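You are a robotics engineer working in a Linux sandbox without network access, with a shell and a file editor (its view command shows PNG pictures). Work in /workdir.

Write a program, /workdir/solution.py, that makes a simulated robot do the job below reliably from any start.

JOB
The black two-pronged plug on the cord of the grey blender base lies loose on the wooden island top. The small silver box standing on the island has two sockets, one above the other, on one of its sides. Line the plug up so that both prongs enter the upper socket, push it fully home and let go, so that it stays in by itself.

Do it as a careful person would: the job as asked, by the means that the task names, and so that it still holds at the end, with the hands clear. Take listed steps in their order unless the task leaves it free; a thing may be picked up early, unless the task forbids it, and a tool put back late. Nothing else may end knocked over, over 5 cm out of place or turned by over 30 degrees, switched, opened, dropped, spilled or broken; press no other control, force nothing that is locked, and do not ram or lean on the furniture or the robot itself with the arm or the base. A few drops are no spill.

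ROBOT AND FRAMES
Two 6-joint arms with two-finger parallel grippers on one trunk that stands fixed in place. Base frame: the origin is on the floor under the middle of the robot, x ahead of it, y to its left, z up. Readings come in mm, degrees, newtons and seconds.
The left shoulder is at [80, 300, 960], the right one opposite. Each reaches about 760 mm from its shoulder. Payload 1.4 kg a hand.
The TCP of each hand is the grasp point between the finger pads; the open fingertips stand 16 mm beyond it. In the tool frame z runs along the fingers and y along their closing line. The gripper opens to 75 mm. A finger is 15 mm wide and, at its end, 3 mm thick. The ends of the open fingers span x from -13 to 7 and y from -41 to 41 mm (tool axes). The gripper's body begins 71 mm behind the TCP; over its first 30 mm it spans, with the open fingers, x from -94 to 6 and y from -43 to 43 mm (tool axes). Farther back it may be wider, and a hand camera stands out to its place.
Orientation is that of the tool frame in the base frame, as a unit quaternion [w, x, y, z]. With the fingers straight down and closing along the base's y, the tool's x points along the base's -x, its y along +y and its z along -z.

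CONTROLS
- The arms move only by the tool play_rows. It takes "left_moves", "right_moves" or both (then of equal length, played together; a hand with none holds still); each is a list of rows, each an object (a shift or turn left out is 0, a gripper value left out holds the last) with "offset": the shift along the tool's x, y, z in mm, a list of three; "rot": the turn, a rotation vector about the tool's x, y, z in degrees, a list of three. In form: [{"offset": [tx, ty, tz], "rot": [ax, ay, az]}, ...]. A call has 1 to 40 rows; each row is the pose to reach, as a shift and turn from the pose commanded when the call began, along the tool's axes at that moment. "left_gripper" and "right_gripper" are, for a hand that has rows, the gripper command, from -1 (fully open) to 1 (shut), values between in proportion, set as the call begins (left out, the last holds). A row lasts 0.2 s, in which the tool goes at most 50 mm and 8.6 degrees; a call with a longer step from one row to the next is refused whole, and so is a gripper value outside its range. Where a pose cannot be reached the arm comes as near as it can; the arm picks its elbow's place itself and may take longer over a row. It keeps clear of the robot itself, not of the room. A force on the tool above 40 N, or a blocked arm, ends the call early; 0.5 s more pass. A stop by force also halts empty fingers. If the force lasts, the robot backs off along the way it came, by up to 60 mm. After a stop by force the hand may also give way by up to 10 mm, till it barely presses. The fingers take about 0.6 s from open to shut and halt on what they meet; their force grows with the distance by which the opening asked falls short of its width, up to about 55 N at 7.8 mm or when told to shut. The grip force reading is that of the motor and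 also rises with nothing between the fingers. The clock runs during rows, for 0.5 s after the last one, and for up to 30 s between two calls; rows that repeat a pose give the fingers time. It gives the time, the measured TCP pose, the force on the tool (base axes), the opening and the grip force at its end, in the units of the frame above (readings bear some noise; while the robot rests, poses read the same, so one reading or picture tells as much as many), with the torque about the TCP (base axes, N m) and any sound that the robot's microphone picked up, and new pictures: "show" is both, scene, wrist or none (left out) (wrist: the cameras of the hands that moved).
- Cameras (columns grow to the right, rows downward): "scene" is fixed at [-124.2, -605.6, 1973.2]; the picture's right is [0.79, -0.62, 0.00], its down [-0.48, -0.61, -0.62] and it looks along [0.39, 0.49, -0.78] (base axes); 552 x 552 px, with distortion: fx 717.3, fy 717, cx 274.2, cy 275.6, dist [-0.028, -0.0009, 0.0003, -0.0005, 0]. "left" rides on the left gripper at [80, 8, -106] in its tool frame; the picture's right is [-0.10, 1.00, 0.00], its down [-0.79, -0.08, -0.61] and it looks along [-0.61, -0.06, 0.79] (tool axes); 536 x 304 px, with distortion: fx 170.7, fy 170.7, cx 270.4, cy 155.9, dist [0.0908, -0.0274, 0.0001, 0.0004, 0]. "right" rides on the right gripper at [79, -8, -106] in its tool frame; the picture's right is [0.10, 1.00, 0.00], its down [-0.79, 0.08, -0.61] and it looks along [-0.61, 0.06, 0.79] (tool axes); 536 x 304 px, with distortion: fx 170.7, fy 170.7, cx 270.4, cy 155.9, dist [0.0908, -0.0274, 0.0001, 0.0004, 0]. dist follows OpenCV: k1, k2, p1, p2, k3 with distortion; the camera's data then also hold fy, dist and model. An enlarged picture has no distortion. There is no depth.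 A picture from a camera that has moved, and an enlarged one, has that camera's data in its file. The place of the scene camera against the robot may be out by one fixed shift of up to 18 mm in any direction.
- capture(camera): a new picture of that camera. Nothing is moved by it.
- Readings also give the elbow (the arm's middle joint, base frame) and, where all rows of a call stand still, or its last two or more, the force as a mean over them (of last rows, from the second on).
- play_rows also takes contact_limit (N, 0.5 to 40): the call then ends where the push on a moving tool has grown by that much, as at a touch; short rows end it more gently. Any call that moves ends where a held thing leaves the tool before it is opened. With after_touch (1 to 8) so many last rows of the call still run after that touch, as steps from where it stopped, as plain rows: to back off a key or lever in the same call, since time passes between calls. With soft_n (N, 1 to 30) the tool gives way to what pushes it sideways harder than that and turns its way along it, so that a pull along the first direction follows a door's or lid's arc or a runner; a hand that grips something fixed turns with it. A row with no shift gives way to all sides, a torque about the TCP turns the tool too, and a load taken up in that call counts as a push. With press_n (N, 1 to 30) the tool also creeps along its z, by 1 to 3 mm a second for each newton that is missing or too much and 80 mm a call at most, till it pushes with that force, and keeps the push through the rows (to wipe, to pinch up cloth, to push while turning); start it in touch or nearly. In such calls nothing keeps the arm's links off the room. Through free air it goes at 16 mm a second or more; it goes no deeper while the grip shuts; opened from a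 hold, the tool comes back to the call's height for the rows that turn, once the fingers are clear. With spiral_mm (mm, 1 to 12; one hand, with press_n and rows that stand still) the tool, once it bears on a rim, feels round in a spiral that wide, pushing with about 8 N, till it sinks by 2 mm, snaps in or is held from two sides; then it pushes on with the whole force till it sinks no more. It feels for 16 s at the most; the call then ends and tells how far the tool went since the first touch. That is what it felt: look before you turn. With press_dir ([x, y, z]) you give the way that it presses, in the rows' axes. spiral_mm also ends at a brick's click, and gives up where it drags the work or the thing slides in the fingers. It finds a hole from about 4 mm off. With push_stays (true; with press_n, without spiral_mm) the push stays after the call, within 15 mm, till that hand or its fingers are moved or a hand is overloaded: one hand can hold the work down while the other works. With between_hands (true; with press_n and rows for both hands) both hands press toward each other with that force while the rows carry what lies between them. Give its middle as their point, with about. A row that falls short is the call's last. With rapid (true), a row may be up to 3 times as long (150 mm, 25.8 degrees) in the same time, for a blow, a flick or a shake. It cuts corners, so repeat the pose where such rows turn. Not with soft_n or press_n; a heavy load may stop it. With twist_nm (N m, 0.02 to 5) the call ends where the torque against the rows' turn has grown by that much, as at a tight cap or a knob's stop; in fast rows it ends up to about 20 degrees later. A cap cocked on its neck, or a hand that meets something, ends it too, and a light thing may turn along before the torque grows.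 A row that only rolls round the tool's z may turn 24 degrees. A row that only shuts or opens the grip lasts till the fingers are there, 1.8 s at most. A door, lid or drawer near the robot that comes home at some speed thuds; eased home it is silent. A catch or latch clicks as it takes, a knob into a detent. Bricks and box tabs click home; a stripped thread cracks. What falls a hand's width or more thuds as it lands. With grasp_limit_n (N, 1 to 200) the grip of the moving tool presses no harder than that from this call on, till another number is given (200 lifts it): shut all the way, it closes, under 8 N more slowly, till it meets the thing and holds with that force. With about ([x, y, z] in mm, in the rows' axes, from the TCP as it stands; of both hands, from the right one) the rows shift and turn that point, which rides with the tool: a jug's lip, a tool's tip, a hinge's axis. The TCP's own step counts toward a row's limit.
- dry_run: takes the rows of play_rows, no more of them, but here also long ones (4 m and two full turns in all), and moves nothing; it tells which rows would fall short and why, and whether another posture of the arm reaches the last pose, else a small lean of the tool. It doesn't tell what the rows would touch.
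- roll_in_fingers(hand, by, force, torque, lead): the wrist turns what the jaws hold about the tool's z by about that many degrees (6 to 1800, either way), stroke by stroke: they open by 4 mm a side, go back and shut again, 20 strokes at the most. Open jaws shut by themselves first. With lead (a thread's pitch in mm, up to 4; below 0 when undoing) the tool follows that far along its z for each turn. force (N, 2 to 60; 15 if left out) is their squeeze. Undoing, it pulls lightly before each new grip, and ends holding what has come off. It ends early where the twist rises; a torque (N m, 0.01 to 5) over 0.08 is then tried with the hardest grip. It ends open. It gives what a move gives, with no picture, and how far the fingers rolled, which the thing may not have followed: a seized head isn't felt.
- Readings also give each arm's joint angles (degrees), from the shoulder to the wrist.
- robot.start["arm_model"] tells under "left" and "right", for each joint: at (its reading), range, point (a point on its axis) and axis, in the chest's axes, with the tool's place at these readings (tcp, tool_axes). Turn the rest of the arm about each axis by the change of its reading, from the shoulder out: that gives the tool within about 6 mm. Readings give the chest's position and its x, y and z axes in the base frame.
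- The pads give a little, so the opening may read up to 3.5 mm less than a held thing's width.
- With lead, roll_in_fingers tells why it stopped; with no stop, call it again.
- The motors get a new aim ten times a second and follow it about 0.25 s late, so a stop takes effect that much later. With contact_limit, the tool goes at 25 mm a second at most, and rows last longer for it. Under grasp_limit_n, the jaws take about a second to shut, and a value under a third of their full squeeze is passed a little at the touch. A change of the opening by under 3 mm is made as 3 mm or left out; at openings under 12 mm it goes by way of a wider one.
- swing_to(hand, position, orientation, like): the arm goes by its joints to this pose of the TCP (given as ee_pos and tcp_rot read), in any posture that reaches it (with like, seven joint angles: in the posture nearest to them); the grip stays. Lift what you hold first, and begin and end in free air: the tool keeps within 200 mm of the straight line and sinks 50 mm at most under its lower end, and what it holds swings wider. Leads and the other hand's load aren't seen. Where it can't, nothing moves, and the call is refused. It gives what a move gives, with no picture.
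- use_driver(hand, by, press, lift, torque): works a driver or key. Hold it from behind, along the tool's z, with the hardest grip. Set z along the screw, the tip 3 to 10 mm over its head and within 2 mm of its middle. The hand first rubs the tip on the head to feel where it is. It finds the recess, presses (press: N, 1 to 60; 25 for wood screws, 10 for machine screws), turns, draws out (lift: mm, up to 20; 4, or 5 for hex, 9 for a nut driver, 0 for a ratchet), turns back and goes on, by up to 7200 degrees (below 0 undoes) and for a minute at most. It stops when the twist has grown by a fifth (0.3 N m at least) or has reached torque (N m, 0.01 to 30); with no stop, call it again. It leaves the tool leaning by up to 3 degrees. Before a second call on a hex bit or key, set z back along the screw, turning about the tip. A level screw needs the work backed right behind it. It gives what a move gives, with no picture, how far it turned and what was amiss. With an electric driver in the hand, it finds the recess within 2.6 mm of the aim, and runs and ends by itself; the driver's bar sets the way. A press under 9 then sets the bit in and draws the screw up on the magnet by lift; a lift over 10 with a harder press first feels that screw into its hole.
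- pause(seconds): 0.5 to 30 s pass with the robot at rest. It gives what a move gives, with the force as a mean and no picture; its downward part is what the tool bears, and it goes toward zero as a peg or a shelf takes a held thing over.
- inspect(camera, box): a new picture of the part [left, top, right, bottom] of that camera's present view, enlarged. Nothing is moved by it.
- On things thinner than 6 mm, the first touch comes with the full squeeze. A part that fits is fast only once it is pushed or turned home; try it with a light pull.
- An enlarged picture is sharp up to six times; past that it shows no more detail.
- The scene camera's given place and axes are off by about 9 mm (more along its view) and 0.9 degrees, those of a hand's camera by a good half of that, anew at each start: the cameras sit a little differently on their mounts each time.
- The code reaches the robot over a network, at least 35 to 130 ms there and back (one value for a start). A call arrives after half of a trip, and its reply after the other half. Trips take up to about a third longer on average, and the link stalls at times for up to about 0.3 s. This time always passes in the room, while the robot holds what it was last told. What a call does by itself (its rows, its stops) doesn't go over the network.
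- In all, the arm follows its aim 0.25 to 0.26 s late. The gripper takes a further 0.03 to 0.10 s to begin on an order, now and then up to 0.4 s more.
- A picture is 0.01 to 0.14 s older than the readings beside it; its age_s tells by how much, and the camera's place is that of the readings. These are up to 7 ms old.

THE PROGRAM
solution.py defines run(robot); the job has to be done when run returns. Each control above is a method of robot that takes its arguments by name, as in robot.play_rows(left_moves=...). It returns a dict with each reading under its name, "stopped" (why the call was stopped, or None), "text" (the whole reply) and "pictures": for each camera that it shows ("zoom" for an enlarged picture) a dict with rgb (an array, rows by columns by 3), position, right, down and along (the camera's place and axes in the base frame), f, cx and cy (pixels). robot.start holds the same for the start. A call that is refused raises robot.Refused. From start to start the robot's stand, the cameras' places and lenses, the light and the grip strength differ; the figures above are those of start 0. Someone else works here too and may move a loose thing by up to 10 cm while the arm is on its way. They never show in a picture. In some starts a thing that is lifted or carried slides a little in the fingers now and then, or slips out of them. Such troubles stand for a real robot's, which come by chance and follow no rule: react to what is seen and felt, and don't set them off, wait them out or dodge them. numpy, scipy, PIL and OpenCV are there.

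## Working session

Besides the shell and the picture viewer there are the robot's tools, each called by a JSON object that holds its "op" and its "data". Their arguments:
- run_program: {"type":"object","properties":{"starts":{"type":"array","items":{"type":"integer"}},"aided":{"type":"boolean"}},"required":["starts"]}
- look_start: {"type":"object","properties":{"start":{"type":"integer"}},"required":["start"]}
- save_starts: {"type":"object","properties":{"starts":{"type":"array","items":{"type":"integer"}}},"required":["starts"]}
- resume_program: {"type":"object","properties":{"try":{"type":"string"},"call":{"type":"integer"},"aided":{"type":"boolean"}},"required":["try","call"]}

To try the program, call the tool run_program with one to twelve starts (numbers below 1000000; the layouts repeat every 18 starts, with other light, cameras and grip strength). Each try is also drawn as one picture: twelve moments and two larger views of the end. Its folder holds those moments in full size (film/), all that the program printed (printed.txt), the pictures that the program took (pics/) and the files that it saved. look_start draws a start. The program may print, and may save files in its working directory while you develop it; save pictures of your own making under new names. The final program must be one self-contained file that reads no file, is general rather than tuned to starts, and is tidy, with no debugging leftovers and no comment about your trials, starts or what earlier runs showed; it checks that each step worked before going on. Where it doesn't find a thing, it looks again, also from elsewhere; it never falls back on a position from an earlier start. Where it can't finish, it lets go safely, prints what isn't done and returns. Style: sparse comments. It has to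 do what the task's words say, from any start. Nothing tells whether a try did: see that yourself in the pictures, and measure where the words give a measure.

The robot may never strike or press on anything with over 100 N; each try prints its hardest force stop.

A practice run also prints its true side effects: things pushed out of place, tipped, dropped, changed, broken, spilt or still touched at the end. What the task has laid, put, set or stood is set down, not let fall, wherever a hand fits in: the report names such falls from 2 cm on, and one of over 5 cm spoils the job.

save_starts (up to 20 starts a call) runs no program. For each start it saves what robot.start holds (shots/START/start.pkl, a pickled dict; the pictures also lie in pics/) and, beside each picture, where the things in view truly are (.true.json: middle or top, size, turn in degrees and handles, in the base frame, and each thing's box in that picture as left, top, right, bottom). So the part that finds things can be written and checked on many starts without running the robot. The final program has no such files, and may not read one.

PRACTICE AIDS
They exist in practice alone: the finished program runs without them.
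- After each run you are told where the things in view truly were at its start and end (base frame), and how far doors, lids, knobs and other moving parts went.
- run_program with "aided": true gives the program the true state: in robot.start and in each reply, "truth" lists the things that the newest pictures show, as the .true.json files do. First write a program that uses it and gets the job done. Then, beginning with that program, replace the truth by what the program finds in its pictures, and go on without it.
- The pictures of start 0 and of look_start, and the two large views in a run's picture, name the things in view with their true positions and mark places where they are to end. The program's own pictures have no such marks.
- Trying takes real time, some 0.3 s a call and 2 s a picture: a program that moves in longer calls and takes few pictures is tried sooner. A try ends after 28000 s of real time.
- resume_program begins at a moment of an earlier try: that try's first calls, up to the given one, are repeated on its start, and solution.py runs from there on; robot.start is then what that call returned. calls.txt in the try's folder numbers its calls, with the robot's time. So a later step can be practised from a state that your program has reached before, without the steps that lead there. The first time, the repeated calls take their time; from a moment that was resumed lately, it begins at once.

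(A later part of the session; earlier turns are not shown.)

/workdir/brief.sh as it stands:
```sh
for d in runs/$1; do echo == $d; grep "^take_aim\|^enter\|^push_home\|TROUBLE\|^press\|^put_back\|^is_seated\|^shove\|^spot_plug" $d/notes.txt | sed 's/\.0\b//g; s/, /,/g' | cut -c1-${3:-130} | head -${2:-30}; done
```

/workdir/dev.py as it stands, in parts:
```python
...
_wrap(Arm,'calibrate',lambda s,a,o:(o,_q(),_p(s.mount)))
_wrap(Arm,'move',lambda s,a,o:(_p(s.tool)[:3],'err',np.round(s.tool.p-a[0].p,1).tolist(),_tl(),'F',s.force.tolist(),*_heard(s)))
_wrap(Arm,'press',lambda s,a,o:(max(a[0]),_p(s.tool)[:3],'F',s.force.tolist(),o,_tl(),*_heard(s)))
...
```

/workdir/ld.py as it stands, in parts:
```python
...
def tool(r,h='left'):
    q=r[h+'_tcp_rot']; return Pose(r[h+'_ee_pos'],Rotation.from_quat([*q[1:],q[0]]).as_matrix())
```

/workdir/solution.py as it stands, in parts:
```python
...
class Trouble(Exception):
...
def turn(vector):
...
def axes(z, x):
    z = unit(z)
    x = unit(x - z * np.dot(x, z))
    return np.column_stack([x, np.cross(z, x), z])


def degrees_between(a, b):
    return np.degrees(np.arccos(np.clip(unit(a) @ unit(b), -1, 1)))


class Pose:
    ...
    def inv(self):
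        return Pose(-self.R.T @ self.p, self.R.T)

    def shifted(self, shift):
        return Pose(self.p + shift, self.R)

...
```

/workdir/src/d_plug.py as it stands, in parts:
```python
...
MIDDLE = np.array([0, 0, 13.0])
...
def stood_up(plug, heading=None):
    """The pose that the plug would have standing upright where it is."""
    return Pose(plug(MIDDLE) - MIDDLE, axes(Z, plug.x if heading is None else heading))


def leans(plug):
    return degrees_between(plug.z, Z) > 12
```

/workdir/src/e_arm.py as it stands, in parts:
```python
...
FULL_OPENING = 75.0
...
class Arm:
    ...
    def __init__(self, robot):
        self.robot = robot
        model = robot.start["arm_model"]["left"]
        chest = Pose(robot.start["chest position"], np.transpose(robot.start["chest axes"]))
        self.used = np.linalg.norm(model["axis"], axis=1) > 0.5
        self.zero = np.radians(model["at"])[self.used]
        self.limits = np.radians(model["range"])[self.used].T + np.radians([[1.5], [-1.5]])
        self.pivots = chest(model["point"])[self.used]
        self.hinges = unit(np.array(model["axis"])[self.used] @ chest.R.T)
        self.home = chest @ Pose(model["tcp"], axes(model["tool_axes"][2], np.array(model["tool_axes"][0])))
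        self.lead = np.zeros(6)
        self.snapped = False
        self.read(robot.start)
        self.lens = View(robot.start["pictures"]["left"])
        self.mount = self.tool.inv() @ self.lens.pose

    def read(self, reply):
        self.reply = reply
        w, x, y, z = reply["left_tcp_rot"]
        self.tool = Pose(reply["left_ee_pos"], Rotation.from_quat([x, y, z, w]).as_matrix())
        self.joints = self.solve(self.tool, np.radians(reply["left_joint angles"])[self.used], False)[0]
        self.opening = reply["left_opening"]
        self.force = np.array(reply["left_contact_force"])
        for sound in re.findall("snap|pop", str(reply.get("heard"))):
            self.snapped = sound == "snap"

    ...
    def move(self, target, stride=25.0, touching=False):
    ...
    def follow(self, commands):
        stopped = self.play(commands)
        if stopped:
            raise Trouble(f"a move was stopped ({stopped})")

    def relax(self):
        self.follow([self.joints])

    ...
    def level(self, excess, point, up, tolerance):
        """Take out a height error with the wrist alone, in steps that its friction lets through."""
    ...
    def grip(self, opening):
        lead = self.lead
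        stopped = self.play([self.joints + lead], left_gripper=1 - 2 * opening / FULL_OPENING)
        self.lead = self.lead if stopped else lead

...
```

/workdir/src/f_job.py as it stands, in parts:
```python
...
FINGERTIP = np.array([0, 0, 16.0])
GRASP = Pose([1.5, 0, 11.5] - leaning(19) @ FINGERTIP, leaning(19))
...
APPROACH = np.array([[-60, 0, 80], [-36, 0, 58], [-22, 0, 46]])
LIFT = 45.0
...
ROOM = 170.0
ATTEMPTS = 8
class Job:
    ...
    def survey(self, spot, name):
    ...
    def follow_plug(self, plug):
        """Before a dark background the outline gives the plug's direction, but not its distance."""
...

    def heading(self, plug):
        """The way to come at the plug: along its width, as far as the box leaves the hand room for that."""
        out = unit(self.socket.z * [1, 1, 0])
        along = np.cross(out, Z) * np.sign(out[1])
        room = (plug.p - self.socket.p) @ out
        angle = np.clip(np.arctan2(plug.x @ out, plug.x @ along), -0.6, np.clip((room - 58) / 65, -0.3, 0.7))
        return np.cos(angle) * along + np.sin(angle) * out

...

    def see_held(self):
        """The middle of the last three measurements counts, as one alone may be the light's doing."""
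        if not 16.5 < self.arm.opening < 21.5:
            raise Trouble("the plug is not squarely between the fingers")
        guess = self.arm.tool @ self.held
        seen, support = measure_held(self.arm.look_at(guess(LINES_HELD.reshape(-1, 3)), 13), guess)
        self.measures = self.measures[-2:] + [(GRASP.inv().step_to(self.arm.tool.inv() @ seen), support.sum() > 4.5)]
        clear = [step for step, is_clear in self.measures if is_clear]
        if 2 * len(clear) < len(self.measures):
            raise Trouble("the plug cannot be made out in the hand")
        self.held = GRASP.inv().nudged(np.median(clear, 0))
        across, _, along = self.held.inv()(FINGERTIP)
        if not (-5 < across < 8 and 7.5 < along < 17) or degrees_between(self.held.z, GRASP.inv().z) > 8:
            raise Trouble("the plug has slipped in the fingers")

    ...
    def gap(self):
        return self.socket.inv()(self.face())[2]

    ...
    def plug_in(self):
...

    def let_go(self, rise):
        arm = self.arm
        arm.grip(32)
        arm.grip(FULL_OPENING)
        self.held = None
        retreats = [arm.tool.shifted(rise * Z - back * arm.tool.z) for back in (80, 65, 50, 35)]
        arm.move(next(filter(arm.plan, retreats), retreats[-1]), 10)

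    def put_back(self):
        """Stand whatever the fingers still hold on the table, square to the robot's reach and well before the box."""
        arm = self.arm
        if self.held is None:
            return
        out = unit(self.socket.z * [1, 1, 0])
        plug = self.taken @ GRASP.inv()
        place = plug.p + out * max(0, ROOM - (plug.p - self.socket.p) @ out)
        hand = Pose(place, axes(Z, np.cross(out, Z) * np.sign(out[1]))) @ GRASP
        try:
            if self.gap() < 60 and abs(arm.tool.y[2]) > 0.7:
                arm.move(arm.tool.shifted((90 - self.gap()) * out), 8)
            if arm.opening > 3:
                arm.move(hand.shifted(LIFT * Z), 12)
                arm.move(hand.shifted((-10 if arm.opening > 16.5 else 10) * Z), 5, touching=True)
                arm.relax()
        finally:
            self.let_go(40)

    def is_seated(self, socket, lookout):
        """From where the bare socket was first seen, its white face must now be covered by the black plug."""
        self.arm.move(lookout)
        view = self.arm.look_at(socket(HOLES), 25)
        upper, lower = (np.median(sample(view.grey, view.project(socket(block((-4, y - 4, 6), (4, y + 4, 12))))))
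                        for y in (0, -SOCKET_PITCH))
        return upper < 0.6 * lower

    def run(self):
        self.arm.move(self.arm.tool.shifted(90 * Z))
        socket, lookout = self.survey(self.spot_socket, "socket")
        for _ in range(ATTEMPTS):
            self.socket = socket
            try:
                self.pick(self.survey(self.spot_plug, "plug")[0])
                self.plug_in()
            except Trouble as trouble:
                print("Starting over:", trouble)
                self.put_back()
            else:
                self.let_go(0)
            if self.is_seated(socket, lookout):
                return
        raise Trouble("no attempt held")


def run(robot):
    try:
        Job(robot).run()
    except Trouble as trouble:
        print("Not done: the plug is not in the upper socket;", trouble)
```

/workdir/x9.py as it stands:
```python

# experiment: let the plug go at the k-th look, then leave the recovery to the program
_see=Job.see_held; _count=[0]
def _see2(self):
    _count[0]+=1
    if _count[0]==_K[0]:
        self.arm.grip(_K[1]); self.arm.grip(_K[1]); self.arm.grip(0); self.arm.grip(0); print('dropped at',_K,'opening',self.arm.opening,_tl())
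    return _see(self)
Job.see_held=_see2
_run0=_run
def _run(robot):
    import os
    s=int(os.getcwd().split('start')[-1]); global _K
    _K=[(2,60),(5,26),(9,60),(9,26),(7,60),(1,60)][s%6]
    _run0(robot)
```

```bash
cd /workdir && cat src/a_geo.py src/b_socket.py src/c_shape.py src/d_plug.py src/d_prongs.py
```

```text
"""Plug the blender in: take the plug with the left hand, line it up by the hand camera, push it home."""
import re

import cv2
import numpy as np
from scipy import ndimage
from scipy.spatial.transform import Rotation

X, Y, Z = np.eye(3)


class Trouble(Exception):
    pass


# ---------------------------------------------------------------- geometry

def unit(v):
    v = np.asarray(v, float)
    return v / np.linalg.norm(v, axis=-1, keepdims=True)


def turn(vector):
    angle = np.linalg.norm(vector)
    if angle < 1e-12:
        return np.eye(3)
    x, y, z = np.asarray(vector) / angle
    k = np.array([[0, -z, y], [z, 0, -x], [-y, x, 0]])
    return np.eye(3) + np.sin(angle) * k + (1 - np.cos(angle)) * k @ k


def turn_vector(matrix):
    return Rotation.from_matrix(matrix).as_rotvec()


def axes(z, x):
    z = unit(z)
    x = unit(x - z * np.dot(x, z))
    return np.column_stack([x, np.cross(z, x), z])


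def degrees_between(a, b):
    return np.degrees(np.arccos(np.clip(unit(a) @ unit(b), -1, 1)))


class Pose:
    def __init__(self, p=(0, 0, 0), R=np.eye(3)):
        self.p, self.R = np.array(p, float), np.array(R, float)
        self.x, self.y, self.z = self.R.T

    def __matmul__(self, other):
        return Pose(self(other.p), self.R @ other.R)

    def __call__(self, points):
        return np.asarray(points, float) @ self.R.T + self.p

    def inv(self):
        return Pose(-self.R.T @ self.p, self.R.T)

    def shifted(self, shift):
        return Pose(self.p + shift, self.R)

    def nudged(self, step):
        """Shifted and turned along its own axes."""
        return self @ Pose(step[:3], turn(step[3:]))

    def step_to(self, other):
        between = self.inv() @ other
        return np.r_[between.p, turn_vector(between.R)]


def spread(mm, degrees):
    return np.r_[np.broadcast_to(mm, 3), np.radians(np.broadcast_to(degrees, 3))]


class View:
    def __init__(self, picture, pose=None):
        self.rgb = np.asarray(picture["rgb"], np.float32)
        self.grey = self.rgb.mean(2)
        self.warm = np.maximum(1.6 * self.rgb[..., 0] - self.rgb[..., 2], 0)
        self.size = np.array(self.grey.shape[::-1])
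        self.pose = pose or Pose(picture["position"], axes(picture["along"], np.array(picture["right"])))
        self.f = np.array([picture["f"], picture.get("fy") or picture["f"]])
        self.centre = np.array([picture["cx"], picture["cy"]])
        dist = picture.get("dist")
        self.dist = np.zeros(5) if dist is None else np.array(dist, float)

    def bend(self, xy):
        k1, k2, p1, p2, k3 = self.dist
        x, y = xy[..., 0], xy[..., 1]
        r = np.minimum(x * x + y * y, 3.0)
        gain = 1 + k1 * r + k2 * r ** 2 + k3 * r ** 3
        return np.stack([x * gain + 2 * p1 * x * y + p2 * (r + 2 * x * x),
                         y * gain + p1 * (r + 2 * y * y) + 2 * p2 * x * y], -1)

    def depth(self, points):
        return (np.asarray(points) - self.pose.p) @ self.pose.z

    def project(self, points):
        local = (np.asarray(points) - self.pose.p) @ self.pose.R
        return self.bend(local[..., :2] / np.maximum(local[..., 2:], 1.0)) * self.f + self.centre

    def ray(self, pixels):
        seen = (np.asarray(pixels, float) - self.centre) / self.f
        xy = seen
        for _ in range(12):
            xy = xy + seen - self.bend(xy)
        return unit(np.concatenate([xy, np.ones_like(xy[..., :1])], -1) @ self.pose.R.T)

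    def on_plane(self, pixels, point, normal):
        ray = self.ray(pixels)
        return self.pose.p + ray * (((point - self.pose.p) @ normal) / (ray @ normal))[..., None]

    def scale(self, point):
        """Pixels per millimetre at a point."""
        return self.f[0] / max(self.depth(point), 1.0)

    def shows(self, pixels, margin=0):
        return ((pixels >= margin) & (pixels <= self.size - 1 - margin)).all(-1)


def sample(image, pixels):
    return ndimage.map_coordinates(image, [pixels[..., 1], pixels[..., 0]], order=1, mode="nearest")


def fit_pose(pose, misfit, prior, doubt, rounds=6):
    """Robust Gauss-Newton fit of misfit(pose), given in units of its noise, tied to a prior."""
    delta = spread(0.01, 0.01)
    for _ in range(rounds):
        r = misfit(pose)
        jac = np.stack([(misfit(pose.nudged(d)) - r) / d.sum() for d in np.diag(delta)], 1)
        weight = 1 / (1 + (r / max(2.0, 2 * np.median(np.abs(r)))) ** 2)
        normal = jac.T @ (jac * weight[:, None]) + np.diag(doubt ** -2.0)
        pose = pose.nudged(np.linalg.solve(normal, pose.step_to(prior) / doubt ** 2 - jac.T @ (r * weight)))
    return pose


# ---------------------------------------------------------------- the socket
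# Its frame: origin where the middle of the seated plug's face lies, z out of the plate, y up.

SOCKET_PITCH = 42.0
SOCKET_HEIGHT = 89.0
SLOT_RISE = 3.0
EARTH_DROP = 7.4
HOLES = np.array([[x, y - drop, 0] for drop in (0, SOCKET_PITCH)
                  for x, y in ((-6.5, SLOT_RISE), (6.5, SLOT_RISE), (0, -EARTH_DROP))])
LINES = [np.eye(9, dtype=np.uint8), np.eye(9, dtype=np.uint8)[::-1], np.ones((1, 9), np.uint8), np.ones((9, 1), np.uint8)]


def dark_spots(view, span):
    """Middles of small dark marks, up to span pixels across, on a pale ground."""
    grey = cv2.GaussianBlur(view.grey, (0, 0), 0.6)
    kernel = np.ones((int(span) | 1,) * 2, np.uint8)
    ground = cv2.morphologyEx(cv2.GaussianBlur(grey, (0, 0), 1.0), cv2.MORPH_CLOSE, kernel)
    darkness = 1 - grey / np.maximum(ground, 1)
    labels, _ = ndimage.label((darkness > 0.17) & (ground > 60), np.ones((3, 3)))
    spots = []
    for index, box in enumerate(ndimage.find_objects(labels), 1):
        rows, cols = box
        if max(rows.stop - rows.start, cols.stop - cols.start) > 2.5 * span:
            continue
        if not view.shows(np.array([[cols.start, rows.start], [cols.stop, rows.stop]]), 3).all():
            continue
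        wide = slice(rows.start - 3, rows.stop + 3), slice(cols.start - 3, cols.stop + 3)
        mark = labels[wide] == index
        near = ndimage.binary_dilation(mark)
        rim = ndimage.binary_dilation(near, iterations=2) & ~near
        dark = darkness[wide]
        if dark[mark].max() < 0.27 or np.percentile(grey[wide][rim], 15) < 0.72 * np.median(ground[wide][rim]):
            continue
        share = dark / np.maximum(ndimage.maximum_filter(dark * near, 7), 0.2)
        row, col = ndimage.center_of_mass(np.clip(share - 0.3, 0, 0.5) * near)
        spots.append([col + wide[1].start, row + wide[0].start])
    return np.array(spots).reshape(-1, 2)


def pale_specks(view):
    """Pixels where small dark marks crowd on a white ground, the likeliest first."""
    white = view.rgb.min(2)
    ground = cv2.morphologyEx(white, cv2.MORPH_CLOSE, np.ones((5, 5), np.uint8))
    lines = np.max([cv2.morphologyEx(ground - white, cv2.MORPH_OPEN, kernel) for kernel in LINES], 0)
    plain = cv2.erode(ground, np.ones((9, 9), np.uint8)) > 0.7 * cv2.dilate(ground, np.ones((9, 9), np.uint8))
    score = cv2.GaussianBlur(np.clip(ground - white - lines - 8, 0, 40) * plain * (ground > 90), (0, 0), 6)
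    rows, cols = np.nonzero((score == ndimage.maximum_filter(score, 45)) & (score > 0))
    return np.column_stack([cols, rows])[np.argsort(-score[rows, cols])]


def fit_holes(view, holes, pixels, prior, doubt):
    pose = fit_pose(prior, lambda p: (view.project(p(holes)) - pixels).ravel() / 0.2, prior, doubt, 10)
    return pose, np.linalg.norm(view.project(pose(holes)) - pixels, axis=1).max()


def find_socket(view, nearest=110, farthest=700):
    """The pose of the upper socket, from the pattern of all six holes."""
    spots = dark_spots(view, 7 * view.f[0] / nearest)
    if len(spots) < 6:
        return None
    rays = view.ray(spots)
    middles = (spots[:, None] + spots[None]) / 2
    gaps = np.linalg.norm(spots[:, None] - spots[None], axis=2)
    found = []
    for i, j in zip(*np.nonzero(gaps > 15)):
        reach = np.linalg.lstsq(np.column_stack([rays[i], -rays[j]]), SOCKET_PITCH * Z, rcond=None)[0]
        ends = view.pose.p + rays[[i, j]] * reach[:, None]
        if not 0.8 * nearest < reach[0] < farthest or degrees_between(ends[0] - ends[1], Z) > 14:
            continue
        chosen = []
        for earth, end in zip((i, j), ends):
            middle = view.project(end + unit(ends[0] - ends[1]) * (SLOT_RISE + EARTH_DROP))
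            miss = np.linalg.norm(middles - middle, axis=2) / gaps[i, j]
            miss[(gaps < 0.04 * gaps[i, j]) | (gaps > 0.5 * gaps[i, j])] = 1
            a, b = np.unravel_index(miss.argmin(), miss.shape)
            if miss[a, b] < 0.04:
                chosen += [a, b, earth] if np.cross(rays[a], rays[b])[2] < 0 else [b, a, earth]
        if len(set(chosen)) < 6:
            continue
        facing = unit(-rays[i] * [1, 1, 0])
        for yaw in (-1, 0, 1):
            normal = turn(yaw * Z) @ facing
            guess = Pose(ends[0] + EARTH_DROP * Z, axes(normal, np.cross(Z, normal)))
            pose, miss = fit_holes(view, HOLES, spots[chosen], guess, spread(100, (8, 100, 8)))
            if miss < 0.5 + 0.008 * gaps[i, j] and degrees_between(pose.y, Z) < 12:
                found.append((miss + 0.05 * degrees_between(pose.y, Z), pose))
    return min(found, key=lambda f: f[0])[1] if found else None


def track_socket(view, guess, doubt, hidden=None):
    """The socket's pose near a guess, from the holes that nothing hides."""
    scale = view.scale(guess.p)
    spots = dark_spots(view, 7 * scale)
    expected = view.project(guess(HOLES))
    free = view.shows(expected, 2 * scale)
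    if hidden is not None:
        free &= sample(hidden, expected) < 0.5
    if free.sum() < 3 or len(spots) < 3:
        return None
    holes, expected = HOLES[free], expected[free]
    shifts = (spots[:, None] - expected[None]).reshape(-1, 2)
    shifts = shifts[np.linalg.norm(shifts, axis=1) < 3 * doubt[0] * scale]
    if not len(shifts):
        return None
    misses = np.linalg.norm(spots[None, None] - (expected[None] + shifts[:, None])[:, :, None], axis=3)
    misses = misses[np.minimum(misses.min(2), 2 * scale).sum(1).argmin()]
    matched = misses.min(1) < 2 * scale
    if matched.sum() < max(3, len(holes) - 1):
        return None
    pose, miss = fit_holes(view, holes[matched], spots[misses.argmin(1)[matched]], guess, doubt)
    return pose if miss < 0.4 + 0.2 * scale else None
# ---------------------------------------------------------------- dark things, by their outline

FAINT = 0.15


def block(low, high, bevel=0.0):
    low, high = np.array(low, float) + bevel, np.array(high, float) - bevel
    corners = np.array(list(np.ndindex(2, 2, 2)))
    ways = unit(corners[1:]) if bevel else np.zeros((1, 3))
    return np.concatenate([low + c * (high - low) + bevel * ways * (2 * c - 1) for c in corners])


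def cone(z0, r0, z1, r1):
    around = np.arange(16) * np.pi / 8
    return np.array([[r * np.cos(a), r * np.sin(a), z] for z, r in ((z0, r0), (z1, r1)) for a in around])


def find_edges(tone, pixels, normals, reach, shaded):
    """Along each normal, the distance to the step from dark to light, and its contrast.
    Where a shadow adjoins, the first step counts, else the strongest."""
    steps = np.arange(-int(reach) - 3, int(reach) + 4)
    across = normals[:, ::-1] * [1, -1]
    at = (pixels[:, None, None] + normals[:, None, None] * steps[:, None, None]
          + across[:, None, None] * np.arange(-1, 2)[:, None])
    profile = ndimage.gaussian_filter1d(sample(tone, at).mean(2), 0.7, axis=1)
    slope = np.gradient(profile, axis=1)
    level = np.log(profile + 20)
    contrast = np.roll(level, -2, 1) - np.roll(level, 2, 1)
    peak = (slope >= np.roll(slope, 1, 1)) & (slope > np.roll(slope, -1, 1)) & (np.abs(steps) <= reach)
    first = (peak & (contrast > FAINT)).argmax(1)
    strongest = (contrast * peak * np.exp(-0.7 * (steps / reach) ** 2)).argmax(1)
    best = np.where(shaded, first, strongest).clip(1, len(steps) - 2)
    rows = np.arange(len(pixels))
    before, here, after = (slope[rows, best + k] for k in (-1, 0, 1))
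    fraction = np.clip(0.5 * (before - after) / np.minimum(before - 2 * here + after, -1e-6), -1, 1)
    return steps[best] + fraction, (contrast * peak)[rows, best]


class Shape:
    """Dark convex parts. Covers, and clutter in the base frame, hide stretches of their outline."""

    def __init__(self, parts, covers=(), clutter=(), on_wood=False):
        self.parts, self.covers, self.clutter, self.on_wood = parts, covers, clutter, on_wood

    def tone(self, view):
        return view.warm if self.on_wood else view.grey

    def outline(self, view, pose):
        """Points of the outline and their outward normals in the picture."""
        scale = view.scale(pose.p)
        hulls = []
        for part in [*self.parts, *self.covers, *map(pose.inv(), self.clutter)]:
            pixels = view.project(pose(part))
            order = cv2.convexHull(pixels.astype(np.float32), returnPoints=False).ravel()
            side = np.roll(pixels[order], -1, 0) - pixels[order]
            length = np.linalg.norm(side, axis=1) + 1e-9
            hulls.append((part[order], pixels[order], length, side[:, ::-1] * [1, -1] / length[:, None]))
        found = []
        for index, (corners, _, length, normals) in enumerate(hulls[:len(self.parts)]):
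            ends = np.r_[0, np.cumsum(length)]
            at = np.arange(0.3 * scale, ends[-1], 0.7 * scale)
            side = np.searchsorted(ends, at) - 1
            along = (at - ends[side]) / length[side]
            points = corners[side] + along[:, None] * (np.roll(corners, -1, 0) - corners)[side]
            pixels = view.project(pose(points))
            keep = view.shows(pixels, 4)
            for other, (_, starts, _, outward) in enumerate(hulls):
                if other != index:
                    keep &= (pixels @ outward.T - (starts * outward).sum(1)).max(1) > 0.6 * scale
            found.append((points[keep], normals[side][keep]))
        return [np.concatenate(column) for column in zip(*found)]

    def search(self, view, pose, radius):
        """The best match to be had by sliding the shape across the view."""
        scale = view.scale(pose.p)
        points, normals = (column[::2] for column in self.outline(view, pose))
        if len(points) < 15:
            return pose
        level = np.log(cv2.GaussianBlur(self.tone(view), (0, 0), 0.5 * scale) + 20)
        steps = np.arange(-radius, radius + 0.1, 0.8) * scale
        shifts = np.stack(np.meshgrid(steps, steps), -1).reshape(-1, 1, 2)
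        pixels = view.project(pose(points)) + shifts
        inside, outside = (sample(level, pixels + side * scale * normals) for side in (-1.2, 1.2))
        score = np.clip(outside - inside, -0.2, 0.6).mean(1)
        ray = view.ray(view.project(pose.p) + shifts[score.argmax(), 0])
        return Pose(view.pose.p + ray * view.depth(pose.p) / (ray @ view.pose.z), pose.R)

    def fit(self, view, pose, prior, doubt, reaches=(3, 2, 1.3, 0.8, 0.6)):
        """The pose by the outline, and the share of that outline that the picture bears out."""
        for reach in reaches:
            if not 70 < view.depth(pose.p) < 1500:
                return pose, 0.0
            scale = view.scale(pose.p)
            points, normals = self.outline(view, pose)
            if len(points) < 40:
                return pose, 0.0
            pixels = view.project(pose(points))
            offset, contrast = find_edges(self.tone(view), pixels, normals, max(2.0, reach * scale),
                                          self.on_wood & (points[:, 2] < 2.5))
            good = contrast > FAINT
            if good.sum() < 25:
                return pose, 0.0
            edges = pixels + normals * offset[:, None]
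            noise = (0.4 + 0.2 * reach * scale) / np.sqrt(np.clip(contrast[good] / 0.5, 0, 1))

            def misfit(p):
                return ((view.project(p(points)) - edges) * normals).sum(1)

            pose = fit_pose(pose, lambda p: misfit(p)[good] / noise, prior, doubt, 2)
        return pose, float(np.mean(good * np.exp(-(misfit(pose) / (0.7 + 0.1 * scale)) ** 2)))

    def find(self, view, guesses, radius, doubt, depths=(0,)):
        """The best fit, starting from each guess at each depth along the line of sight."""
        fits = []
        for depth in depths:
            ray = unit(guesses[0].p - view.pose.p)
            shift = self.search(view, guesses[0].shifted(depth * ray), radius).p - guesses[0].p
            fits += [self.fit(view, guess.shifted(shift), guess, doubt) for guess in guesses]
        return max(fits, key=lambda fit: fit[1])


# ---------------------------------------------------------------- the fingers and the plug
# The plug's frame: origin in the middle of its face, z toward the cord, x from prong to prong.

def fingers(opening):
    sections = (16, (-4.6, 6.5), 2.9), (-8, (-25.8, 5.0), 8.3)
    return [np.array([[x, side * (opening / 2 + y), z] for z, xs, thick in sections for x in xs for y in (0, thick)])
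            for side in (-1, 1)]


OPEN_FINGERS = Shape(fingers(75), covers=[block((-29, y, -20), (5, y + 17, -8)) for y in (-57, 40)])
BODY = block((-11.8, -9.75, 0), (11.8, 9.75, 25.5), 3.5)
RELIEF = cone(25.5, 5.35, 35.3, 3.9)
CORD_STUB = cone(35, 4.0, 44, 4.0)
MIDDLE = np.array([0, 0, 13.0])


def plug_shape(clutter=()):
    return Shape([BODY, RELIEF], [CORD_STUB], clutter, on_wood=True)


def dark_lumps(view, table):
    """Places on the table that may be the plug, the likeliest first."""
    xs, ys = (view.pose.p[i] + np.arange(-600, 600, 4.0) for i in (0, 1))
    points = np.stack([*np.meshgrid(xs, ys), np.full((len(ys), len(xs)), table + MIDDLE[2])], -1)
    valid = view.shows(view.project(points), 10) & (view.depth(points) > 90)
    ray = unit(points[valid] - view.pose.p)
    side = unit(np.cross(ray, Z))
    up = np.cross(side, ray)

    def ring(radius, count):
        angles = np.arange(count) * 2 * np.pi / count
        offsets = [radius * (np.cos(a) * side + np.sin(a) * up) for a in angles]
        return np.log([sample(view.grey, view.project(points[valid] + offset)) + 20 for offset in offsets])

    score = np.zeros(valid.shape)
    score[valid] = np.sort(ring(24, 10), 0)[2] - ring(6, 6).max(0)
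    peaks = (score == ndimage.maximum_filter(score, 15)) & (score > 0.25)
    return points[peaks][np.argsort(-score[peaks])]


def recognise_plug(view, point):
    """The plug near a point, turned any way, standing or else leaning: its pose, or None."""
    tipped = [np.radians(lean) * turn(way * np.pi / 3 * Z) @ X for lean in (22, 50) for way in range(6)]
    for tilts, yaws, doubt, enough in (([0 * X], 12, (3, 3, 12), 0.7), (tipped, 4, 15, 0.62)):
        turns = [turn(tilt) @ turn(yaw * np.pi / yaws * Z) for tilt in tilts for yaw in range(yaws)]
        guesses = [Pose(point - R @ MIDDLE, R) for R in turns]
        plug, quality = plug_shape().find(view, guesses, 12, spread((40, 40, 20), doubt), (-20, 0, 20, 40))
        if quality > enough and abs(plug(MIDDLE)[2] - point[2]) < 45:
            return plug if plug.x[0] > 0 else plug @ Pose(R=turn(np.pi * Z))


def stood_up(plug, heading=None):
    """The pose that the plug would have standing upright where it is."""
    return Pose(plug(MIDDLE) - MIDDLE, axes(Z, plug.x if heading is None else heading))


def leans(plug):
    return degrees_between(plug.z, Z) > 12


# The held plug is measured by lines that stay crisp, as its glossy sides mirror the room: the near prong's
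# four edges, the far prong's tip, the end of the relief and, in three stretches, the back of the body.
NEAR_PRONG = np.array([-7.05, -2.45, -3.25])
LINES_HELD = np.linspace(*np.array([
    [(-7.05, -5.5, -0.7), (-7.05, -5.5, -5.8)], [(-7.05, 0.6, -0.7), (-7.05, 0.6, -5.8)],
    [(-7.05, -4.9, 0.0), (-7.05, 0.0, 0.0)], [(-6.3, -4.9, -6.5), (-6.3, 0.0, -6.5)],
    [(6.3, -4.9, -6.5), (6.3, 0.0, -6.5)], [(-3.7, -1.6, 35.0), (-3.7, 1.6, 35.0)],
    [(-9.4, -3.0, 25.2), (-9.4, 3.0, 25.2)],
    [(-9.4, -7.0, 24.9), (-9.4, -5.4, 25.1)], [(-9.4, 5.0, 25.05), (-9.4, 6.6, 24.65)]]).swapaxes(0, 1), 9, axis=1)


def find_prong(view, guess, radius):
    """The pixel near a guess where a small square of brass stands out best."""
    red, green, blue = np.moveaxis(np.log(cv2.GaussianBlur(view.rgb, (0, 0), 1.0) + 2), 2, 0)
    brass = np.exp(-((red - green - 0.15) / 0.12) ** 2 - ((green - blue - 0.61) / 0.2) ** 2)
    inner, outer = (cv2.blur(brass, (int(mm * view.scale(guess)) | 1,) * 2) for mm in (6, 11))
    pixels = np.indices(view.size).T
    near = np.linalg.norm((pixels - view.project(guess)) / radius, axis=2) < view.scale(guess)
    row, col = np.unravel_index(np.where(near, inner - outer, -99).argmax(), near.shape)
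    return np.array([col, row], float), (inner - outer)[row, col]


def measure_held(view, guess):
    """The pose of the plug between flat fingers, and how well the picture bears out each of its lines."""
    pixel, brass = find_prong(view, guess(NEAR_PRONG), (4, 14))
    if brass < 0.2:
        return guess, np.zeros(len(LINES_HELD))
    ray = view.ray(pixel)
    anchor = view.pose.p + ray * np.linalg.norm(guess(NEAR_PRONG) - view.pose.p)
    ways = axes(ray, guess.y).T
    level = np.moveaxis(np.log(cv2.GaussianBlur(view.rgb, (0, 0), 0.7) + 30), 2, 0)

    def place(step):
        R = turn(np.radians(step[3]) * guess.y) @ guess.R
        return Pose(anchor + step[:3] @ ways - R @ NEAR_PRONG, R)

    def support(steps):
        pixels = view.project([place(step)(LINES_HELD) for step in steps])
        normals = unit(pixels[:, :, -1:] - pixels[:, :, :1])[..., ::-1] * [1, -1]
        rise = np.stack([(sample(c, pixels + normals) - sample(c, pixels - normals)).mean(2) for c in level], -1)
        beyond_tip = ((pixels[:, :, 0] - pixels[:, 3:4, 0]) * normals[:, :, 0]).sum(2) / view.scale(anchor)
        found = np.sqrt(np.minimum(np.linalg.norm(rise, axis=2), 0.8))
        found[:, 4] = np.interp(np.abs(beyond_tip[:, 4]), (0.4, 1.2), (0, 1)) * (found[:, 4] - 0.45) + 0.45
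        darkening = beyond_tip * rise.sum(2) < 0
        found[:, 5:7] *= np.where(darkening[:, 5:7], 1, (0, 0.6))
        found[:, 7:] *= 0.6
        return found

    best = np.zeros(4)
    for pair, spans, lines in (((0, 1), (1.5, 2.0), 4), ((2, 3), (12, 12), 9), ((0, 1), (0.6, 1.5), 9),
                               ((2, 3), (3, 4), 9), ((0, 1), (0.3, 0.3), 9)):
        steps = np.tile(best, (25 * 25, 1))
        steps[:, pair] += (np.indices((25, 25)).reshape(2, -1).T / 12 - 1) * spans
        found = support(steps)
        index = (found[:, :lines].sum(1) - 0.002 * (steps[:, 2:] ** 2).sum(1)).argmax()
        best = steps[index]
    return place(best), found[index]
```

```bash
cd /workdir && for s in 9 10 14; do echo == $s; cat runs/034_start$s/printed.txt | cut -c1-200 | head -30; grep -n "TROUBLE\|^spot_plug\|^follow_plug\|^grip\|^put_back" runs/034_start$s/notes.txt | sed 's/\.0\b//g; s/, /,/g' | cut -c1-170 | head -40; done
```

```text
== 9
dropped at (9, 26) opening 0.0 [510.0, -48.0, 920.0, -124.0, 14]
Starting over: the plug is not squarely between the fingers
Starting over: a move was stopped (stopped in row 5 (left hand): the force on the tool passed its limit at 47 N (the readings are from after the stop); the commanded pose is now the measured one)
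Starting over: a move was stopped (stopped in row 4 (left hand): the force on the tool passed its limit at 41 N (the readings are from after the stop); the commanded pose is now the measured one)
Starting over: a move was stopped (stopped in row 4 (left hand): the force on the tool passed its limit at 42 N (the readings are from after the stop); the commanded pose is now the measured one)
Starting over: a move was stopped (stopped in row 5 (left hand): the force on the tool passed its limit at 45 N (the readings are from after the stop); the commanded pose is now the measured one)
Starting over: a move was stopped (stopped in row 5 (left hand): the force on the tool passed its limit at 44 N (the readings are from after the stop); the commanded pose is now the measured one)
Starting over: a move was stopped (stopped in row 5 (left hand): the force on the tool passed its limit at 43 N (the readings are from after the stop); the commanded pose is now the measured one)
Starting over: a move was stopped (stopped in row 5 (left hand): the force on the tool passed its limit at 42 N (the readings are from after the stop); the commanded pose is now the measured one)
Not done: the plug is not in the upper socket; no attempt held
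7:spot_plug [511.1,97.1,912.6,1,-4,1.3] 0.93
9:grip 52 52 None [500,100,918,-179,0]
11:follow_plug [497.8,92.6,919.2,-1.3,-0.5,1.4] 0.82 [500,100,918,-179,0]
13:follow_plug [497.2,94.5,918.8,-1.2,-1,1.7] 0.83 [500,100,918,-179,0]
15:follow_plug [497.6,94.7,917.7,-0.9,0.7,1.8] 0.8 [500,100,918,-179,0]
18:grip 30 29.9 None [502,101,919,177,5]
19:grip 0 19 None [502,100,919,180,4]
20:grip 0 19 None [502,100,919,180,4]
46:grip 26 26.2 None [512,-48,920,-124,10]
47:grip 26 26.2 None [512,-48,920,-123,10]
48:grip 0 0 None [510,-48,920,-124,14]
49:grip 0 0 None [510,-48,920,-124,14]
50:see_held TROUBLE the plug is not squarely between the fingers
51:take_aim TROUBLE the plug is not squarely between the fingers
53:grip 32 32 None [510,-48,920,-124,14]
54:grip 75 74.6 None [510,-48,920,-124,14]
57:put_back [510,-48,920,-124,14]
61:spot_plug [522.3,-55,911.3,-10.6,-7.5,55.5] 0.86
63:grip 60 59.7 None [510,-48,920,-124,14]
65:follow_plug [508.9,-60,927.6,-24.1,-11.6,59.4] 0.63 [510,-48,920,-124,14]
67:follow_plug [510.5,-61.5,925.6,-17,-6.7,56.8] 0.77 [510,-48,920,-124,14]
69:follow_plug [511.7,-59.8,924.3,-17,-6.6,57.4] 0.83 [510,-48,920,-124,14]
70:move TROUBLE a move was stopped (stopped in row 5 (left hand): the force on the tool passed its limit at 47 N (the readings are from after the stop); the commanded pos
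71:put_back [510,-48,920,-124,14]
75:spot_plug [522.4,-55.2,911.4,-10.6,-7.5,55.6] 0.87
77:grip 60 59.7 None [510,-48,920,-124,14]
79:follow_plug [508.4,-59.6,928.3,-25.2,-12.2,60.4] 0.6 [510,-48,920,-124,14]
81:follow_plug [510.6,-61.6,925.8,-17.5,-7,56.9] 0.79 [510,-48,920,-124,14]
83:follow_plug [512,-59.8,923.8,-16.8,-6.6,57.1] 0.81 [510,-48,920,-124,14]
84:move TROUBLE a move was stopped (stopped in row 4 (left hand): the force on the tool passed its limit at 41 N (the readings are from after the stop); the commanded pos
85:put_back [510,-48,920,-124,14]
89:spot_plug [522.1,-55.5,911.8,-10.7,-7.5,55.6] 0.88
91:grip 60 59.7 None [510,-48,920,-124,14]
93:follow_plug [508.9,-60.2,927.6,-23.6,-11.1,59.3] 0.64 [510,-48,920,-124,14]
95:follow_plug [510.5,-61.5,925.8,-17.2,-6.9,56.9] 0.8 [510,-48,920,-124,14]
97:follow_plug [511.5,-59.6,924.1,-17,-6.8,57.1] 0.82 [510,-48,920,-124,14]
98:move TROUBLE a move was stopped (stopped in row 4 (left hand): the force on the tool passed its limit at 42 N (the readings are from after the stop); the commanded pos
99:put_back [510,-48,920,-124,14]
103:spot_plug [523,-54,911.5,-11.2,-7.7,55.7] 0.87
105:grip 60 59.7 None [510,-48,920,-124,14]
== 10
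dropped at (7, 60) opening 0.0 [601.0, -22.0, 921.0, -147.0, 16]
Starting over: the plug is not squarely between the fingers
Starting over: the fingers missed the plug
Starting over: the plug lay awkwardly and is stood up first
Starting over: the arm cannot reach there
Starting over: the plug lay awkwardly and is stood up first
Starting over: the arm cannot reach there
Starting over: the arm cannot reach there
Starting over: the arm cannot reach there
Not done: the plug is not in the upper socket; no attempt held
7:spot_plug [596.2,111.3,874,0.8,2.5,2.6] 0.85
9:grip 52 51.8 None [600,100,918,-179,0]
11:follow_plug [606.3,104.7,881.9,0.1,1.2,1.3] 0.79 [600,100,918,-179,0]
13:follow_plug [608.3,105.7,884.1,0.2,1.1,1.5] 0.81 [600,100,918,-179,0]
15:follow_plug [608.9,105.1,884.9,0.1,0.9,1.7] 0.84 [600,100,918,-179,0]
18:grip 30 29.9 None [600,100,918,-179,0]
19:grip 0 19.1 None [600,100,918,-179,0]
20:grip 0 19.1 None [600,100,918,-179,0]
38:grip 60 60.1 None [608,-26,921,-144,16]
39:grip 60 60.1 None [608,-26,921,-144,16]
40:grip 0 0 None [601,-22,921,-147,15]
41:grip 0 0 None [601,-22,921,-147,16]
42:see_held TROUBLE the plug is not squarely between the fingers
43:line_up TROUBLE the plug is not squarely between the fingers
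45:grip 32 32 None [598,-6,917,-163,64]
46:grip 75 74.9 None [602,-19,914,-157,74]
49:put_back [602,-19,915,-157,74]
53:spot_plug [612,-10.2,879.6,-29.5,-57.2,59.5] 0.74
55:grip 60 60.1 None [602,-19,915,-157,74]
57:follow_plug [613.7,-16.1,889.1,-29.5,-57.2,59.5] 0.39 [602,-19,915,-157,74]
59:follow_plug [615,-12.7,894.7,-29.5,-57.2,59.5] 0.39 [602,-19,915,-157,74]
61:follow_plug [614,-21,895.8,-29.5,-57.2,59.5] 0.41 [605,-19,914,-163,77]
72:grip 30 29.9 None [626,-51,913,-163,94]
73:grip 0 0 None [624,-50,911,-144,88]
74:grip 0 0 None [624,-50,911,-144,88]
75:grip 32 32 None [620,-38,912,-159,87]
76:grip 75 73.4 None [615,-14,913,-171,86]
79:put_back [609,-10,915,-154,78]
83:spot_plug [623.1,0.4,876.3,-21.4,-55.2,59.1] 0.72
85:grip 60 59.8 None [609,-10,915,-154,78]
87:follow_plug [626.2,-9.6,887.3,-21.4,-55.2,59.1] 0.34 [609,-10,915,-154,78]
89:follow_plug [627.7,-9.4,896.3,-21.4,-55.2,59.1] 0.38 [609,-10,915,-154,78]
91:follow_plug [627.2,-10.8,892.6,-21.4,-55.2,59.1] 0.34 [614,-12,915,-165,77]
102:grip 30 29.5 None [616,-14,913,-172,90]
103:grip 0 24.8 None [616,-13,913,-173,90]
104:grip 0 24.8 None [616,-13,913,-173,90]
108:grip 32 32 None [615,111,913,155,95]
109:grip 75 74.5 None [590,103,913,129,90]
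112:put_back [590,103,913,129,90]
116:spot_plug [794.8,-166.2,916,-55.3,-58.7,-51.3] 0.64
== 14
dropped at (9, 60) opening 0.0 [555.0, -29.0, 920.0, -136.0, 10]
Starting over: the plug is not squarely between the fingers
Starting over: the fingers missed the plug
Starting over: the plug lay awkwardly and is stood up first
Starting over: the plug lay awkwardly and is stood up first
Starting over: the plug lay awkwardly and is stood up first
Starting over: the plug lay awkwardly and is stood up first
Starting over: the plug lay awkwardly and is stood up first
Starting over: the plug lay awkwardly and is stood up first
Not done: the plug is not in the upper socket; no attempt held
7:spot_plug [551.1,94.7,900.6,1,-0.9,-0.8] 0.95
9:grip 52 52 None [550,100,918,-179,0]
11:follow_plug [550.8,98.9,905.2,0.7,-0.3,-1.1] 0.85 [550,100,918,-179,0]
13:follow_plug [551.9,100.7,904.4,1.1,0.9,-0.8] 0.85 [550,100,918,-179,0]
15:follow_plug [552.7,100.5,904.6,1.3,-0,0.3] 0.82 [550,100,918,-179,0]
20:grip 30 29.9 None [550,102,919,-180,5]
21:grip 0 19.4 None [550,101,919,180,1]
22:grip 0 19.4 None [550,101,919,180,1]
48:grip 60 59.7 None [564,-44,920,-134,11]
49:grip 60 59.7 None [564,-44,920,-133,11]
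50:grip 0 0 None [555,-29,920,-136,10]
51:grip 0 0 None [555,-29,920,-136,10]
52:see_held TROUBLE the plug is not squarely between the fingers
53:take_aim TROUBLE the plug is not squarely between the fingers
55:grip 32 32 None [553,-10,915,-168,74]
56:grip 75 74.6 None [559,-20,910,-171,90]
59:put_back [557,-21,914,-159,77]
63:spot_plug [572.3,-34.4,900.6,-27.9,-54.4,56] 0.64
65:grip 60 59.8 None [557,-21,914,-159,77]
67:follow_plug [576,-28.8,910.9,-27.9,-54.4,56] 0.33 [557,-21,914,-159,77]
69:follow_plug [573.7,-34.5,907.7,-27.9,-54.4,56] 0.5 [562,-24,913,-169,80]
71:follow_plug [570.3,-46.1,913,-27.9,-54.4,56] 0.36 [571,-47,910,-178,90]
82:grip 30 29.9 None [573,-54,910,172,92]
83:grip 0 0 None [571,-55,910,178,90]
84:grip 0 0 None [571,-55,910,178,90]
85:grip 32 31.6 None [571,-55,910,180,90]
86:grip 75 73.3 None [570,-53,910,175,90]
89:put_back [559,-19,911,179,86]
93:spot_plug None
95:spot_plug None
97:spot_plug [566.5,-28.4,898.6,-29.2,-52.9,45.1] 0.82
99:grip 60 59.7 None [559,-19,911,179,86]
101:follow_plug [567.4,-30.4,905.5,-29.2,-52.9,45.1] 0.39 [559,-19,911,179,86]
103:follow_plug [568,-27.7,905.2,-29.2,-52.9,45.1] 0.35 [559,-19,911,179,86]
105:follow_plug [568,-28.2,906.7,-29.2,-52.9,45.1] 0.44 [559,-19,911,179,86]
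116:grip 30 30.4 None [570,-19,910,177,90]
117:grip 0 25.3 None [570,-18,910,176,90]
118:grip 0 25.3 None [570,-18,910,176,90]
122:grip 32 32.1 None [580,93,914,141,83]
123:grip 75 74.5 None [545,82,913,124,79]
```

```bash
cd /workdir && rm -rf tmp/src_v2 && cp -r src tmp/src_v2 && python3 - <<'EOF'
import re
p='src/f_job.py'; s=open(p).read()
a=s.index('    def heading(self, plug):'); b=s.index('    def see_held(self):')
s=s[:a]+'''    def before_box(self):
        """A level frame at the socket: x along the plate and away from the robot, y across it."""
        along = np.cross(self.socket.z, Z)
        return Pose(self.socket.p, axes(Z, along * np.sign(along[0])))

    def room(self, point):
        return self.before_box().inv()(point)[1]

    def heading(self, plug):
        """The way to come at the plug: along its width, as far as the box leaves the hand room for that."""
        box = self.before_box()
        most = np.clip((self.room(plug.p) - 58) / 65, -0.5, 0.7)
        return turn(np.clip(np.arctan2(plug.x @ box.y, plug.x @ box.x), -0.6, most) * Z) @ box.x

    def pick(self, plug):
        """A flat hand keeps the broad fingers behind the cord, whose arch would twist the plug if squeezed.
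        Close to the box the fingers cannot open round the body, so they fetch the plug by its neck."""
        arm = self.arm
        heading = self.heading(plug)
        cramped = self.room(plug(MIDDLE)) < 60
        awkward = cramped or leans(plug) or degrees_between(heading, stood_up(plug).x) > 6
        arm.grip(30 if cramped else 60 if awkward else 52)
        for standoff in APPROACH:
            arm.move(stood_up(plug, heading) @ GRASP.shifted(standoff), 15)
            plug = self.follow_plug(plug)
            heading = heading if awkward else plug.x
        grasp = stood_up(plug, heading) @ GRASP.shifted([5 * awkward, 0, 0])
        if cramped:
            neck = plug(NECK) + max(0, 25 - self.room(plug(NECK))) * self.before_box().y
            grasp = grasp.shifted(neck + 6 * heading - grasp(FINGERTIP))
        arm.move(grasp.shifted(6 * (Z - heading)), 10)
        arm.move(grasp, 3)
        arm.level(lambda: (arm.tool(FINGERTIP) - grasp(FINGERTIP))[2], FINGERTIP, Z, 1.8)
        self.held, self.measures, self.taken = GRASP.inv(), [], arm.tool
        for opening in 30, 0, 0:
            arm.grip(opening)
        if arm.opening < 3:
            raise Trouble("the fingers missed the plug")
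        arm.move(self.taken.shifted(LIFT * Z), 10)
        if awkward:
            raise Trouble("the plug lay awkwardly and is stood up first")
        self.see_held()

'''+s[b:]
a=s.index('    def let_go(self, rise):'); b=s.index('    def is_seated(self')
s=s[:a]+'''    def let_go(self, rise):
        """Empty fingers draw back before they open, so as not to upset a plug that fell beside them."""
        arm = self.arm
        self.held = None
        if arm.opening > 3:
            arm.grip(32)
            arm.grip(FULL_OPENING)
        retreats = [arm.tool.shifted(rise * Z - back * arm.tool.z) for back in (80, 65, 50, 35)]
        arm.move(next(filter(arm.plan, retreats), retreats[-1]), 10)
        arm.grip(FULL_OPENING)

    def put_back(self):
        """Stand whatever the fingers still hold on the table, square to the robot's reach and well before the box."""
        arm, box = self.arm, self.before_box()
        if self.held is None:
            return
        plug = self.taken @ GRASP.inv()
        hand = Pose(plug.p + max(0, ROOM - self.room(plug.p)) * box.y, box.R) @ GRASP
        try:
            arm.grip(0)
            if arm.opening > 3:
                if self.gap() < 60 and abs(arm.tool.y[2]) > 0.7:
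                    arm.move(arm.tool.shifted((90 - self.gap()) * box.y), 8)
                arm.move(hand.shifted(LIFT * Z), 12)
                arm.move(hand.shifted((-10 if arm.opening > 16.5 else 10) * Z), 5, touching=True)
                arm.relax()
        finally:
            self.let_go(40)

'''+s[b:]
a=s.index('    def run(self):'); b=s.index('def run(robot):')
s=s[:a]+'''    def attempt(self):
        try:
            self.pick(self.survey(self.spot_plug, "plug")[0])
            self.plug_in()
        except Trouble as trouble:
            print("Starting over:", trouble)
            self.put_back()
        else:
            self.let_go(0)

    def run(self):
        self.arm.move(self.arm.tool.shifted(90 * Z))
        socket, lookout = self.survey(self.spot_socket, "socket")
        for _ in range(ATTEMPTS):
            self.socket = socket
            try:
                self.attempt()
            except Trouble as trouble:
                print("Letting go was not smooth:", trouble)
            if self.is_seated(socket, lookout):
                return
            if self.arm.knocks > 1:
                raise Trouble("the hand keeps running into something")
        raise Trouble("no attempt held")


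'''+s[b:]
open(p,'w').write(s)
p='src/e_arm.py'; s=open(p).read()
s=s.replace('''        self.snapped = False
        self.read''','''        self.snapped = False
        self.knocks = 0
        self.read''')
s=s.replace('''        if stopped:
            raise Trouble(f"a move was stopped''','''        if stopped:
            self.knocks += "force" in stopped
            raise Trouble(f"a move was stopped''')
s=s.replace('''        self.force = np.array(reply["left_contact_force"])
''','')
open(p,'w').write(s)
p='src/d_plug.py'; s=open(p).read()
s=s.replace('MIDDLE = np.array([0, 0, 13.0])\n','MIDDLE, NECK = np.array([[0, 0, 13.0], [0, 0, 37.0]])\n')
open(p,'w').write(s)
s=open('dev.py').read()
s=s.replace("s.force.tolist()","s.reply['left_contact_force']")
open('dev.py','w').write(s)
EOF
sh mk.sh dev.py x9.py && grep -n "force" solution.py | head -20
```

```text
602:            self.knocks += "force" in stopped
609:        """Lead the joints, from the given angles, so that the hand bears on a point with one force after the other."""
615:        """Press up to the robot's own force limit, then drop whatever push is left."""
1017:_wrap(Arm,'move',lambda s,a,o:(_p(s.tool)[:3],'err',np.round(s.tool.p-a[0].p,1).tolist(),_tl(),'F',s.reply['left_contact_force'],*_heard(s)))
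1018:_wrap(Arm,'press',lambda s,a,o:(max(a[0]),_p(s.tool)[:3],'F',s.reply['left_contact_force'],o,_tl(),*_heard(s)))
1032:_wrap(Arm,'turn_joint',lambda s,a,o:(a[0],round(np.degrees(a[1]),2),_p(s.tool)[:3],_tl(),'F',s.reply['left_contact_force'],*_heard(s)))
1040:_wrap(Arm,'settle',lambda s,a,o:(_p(s.tool),'F',s.reply['left_contact_force'],*_heard(s)))
1042:_wrap(Arm,'shove',lambda s,a,o:(_p(s.tool)[:3],'F',s.reply['left_contact_force'],_tl()))
```

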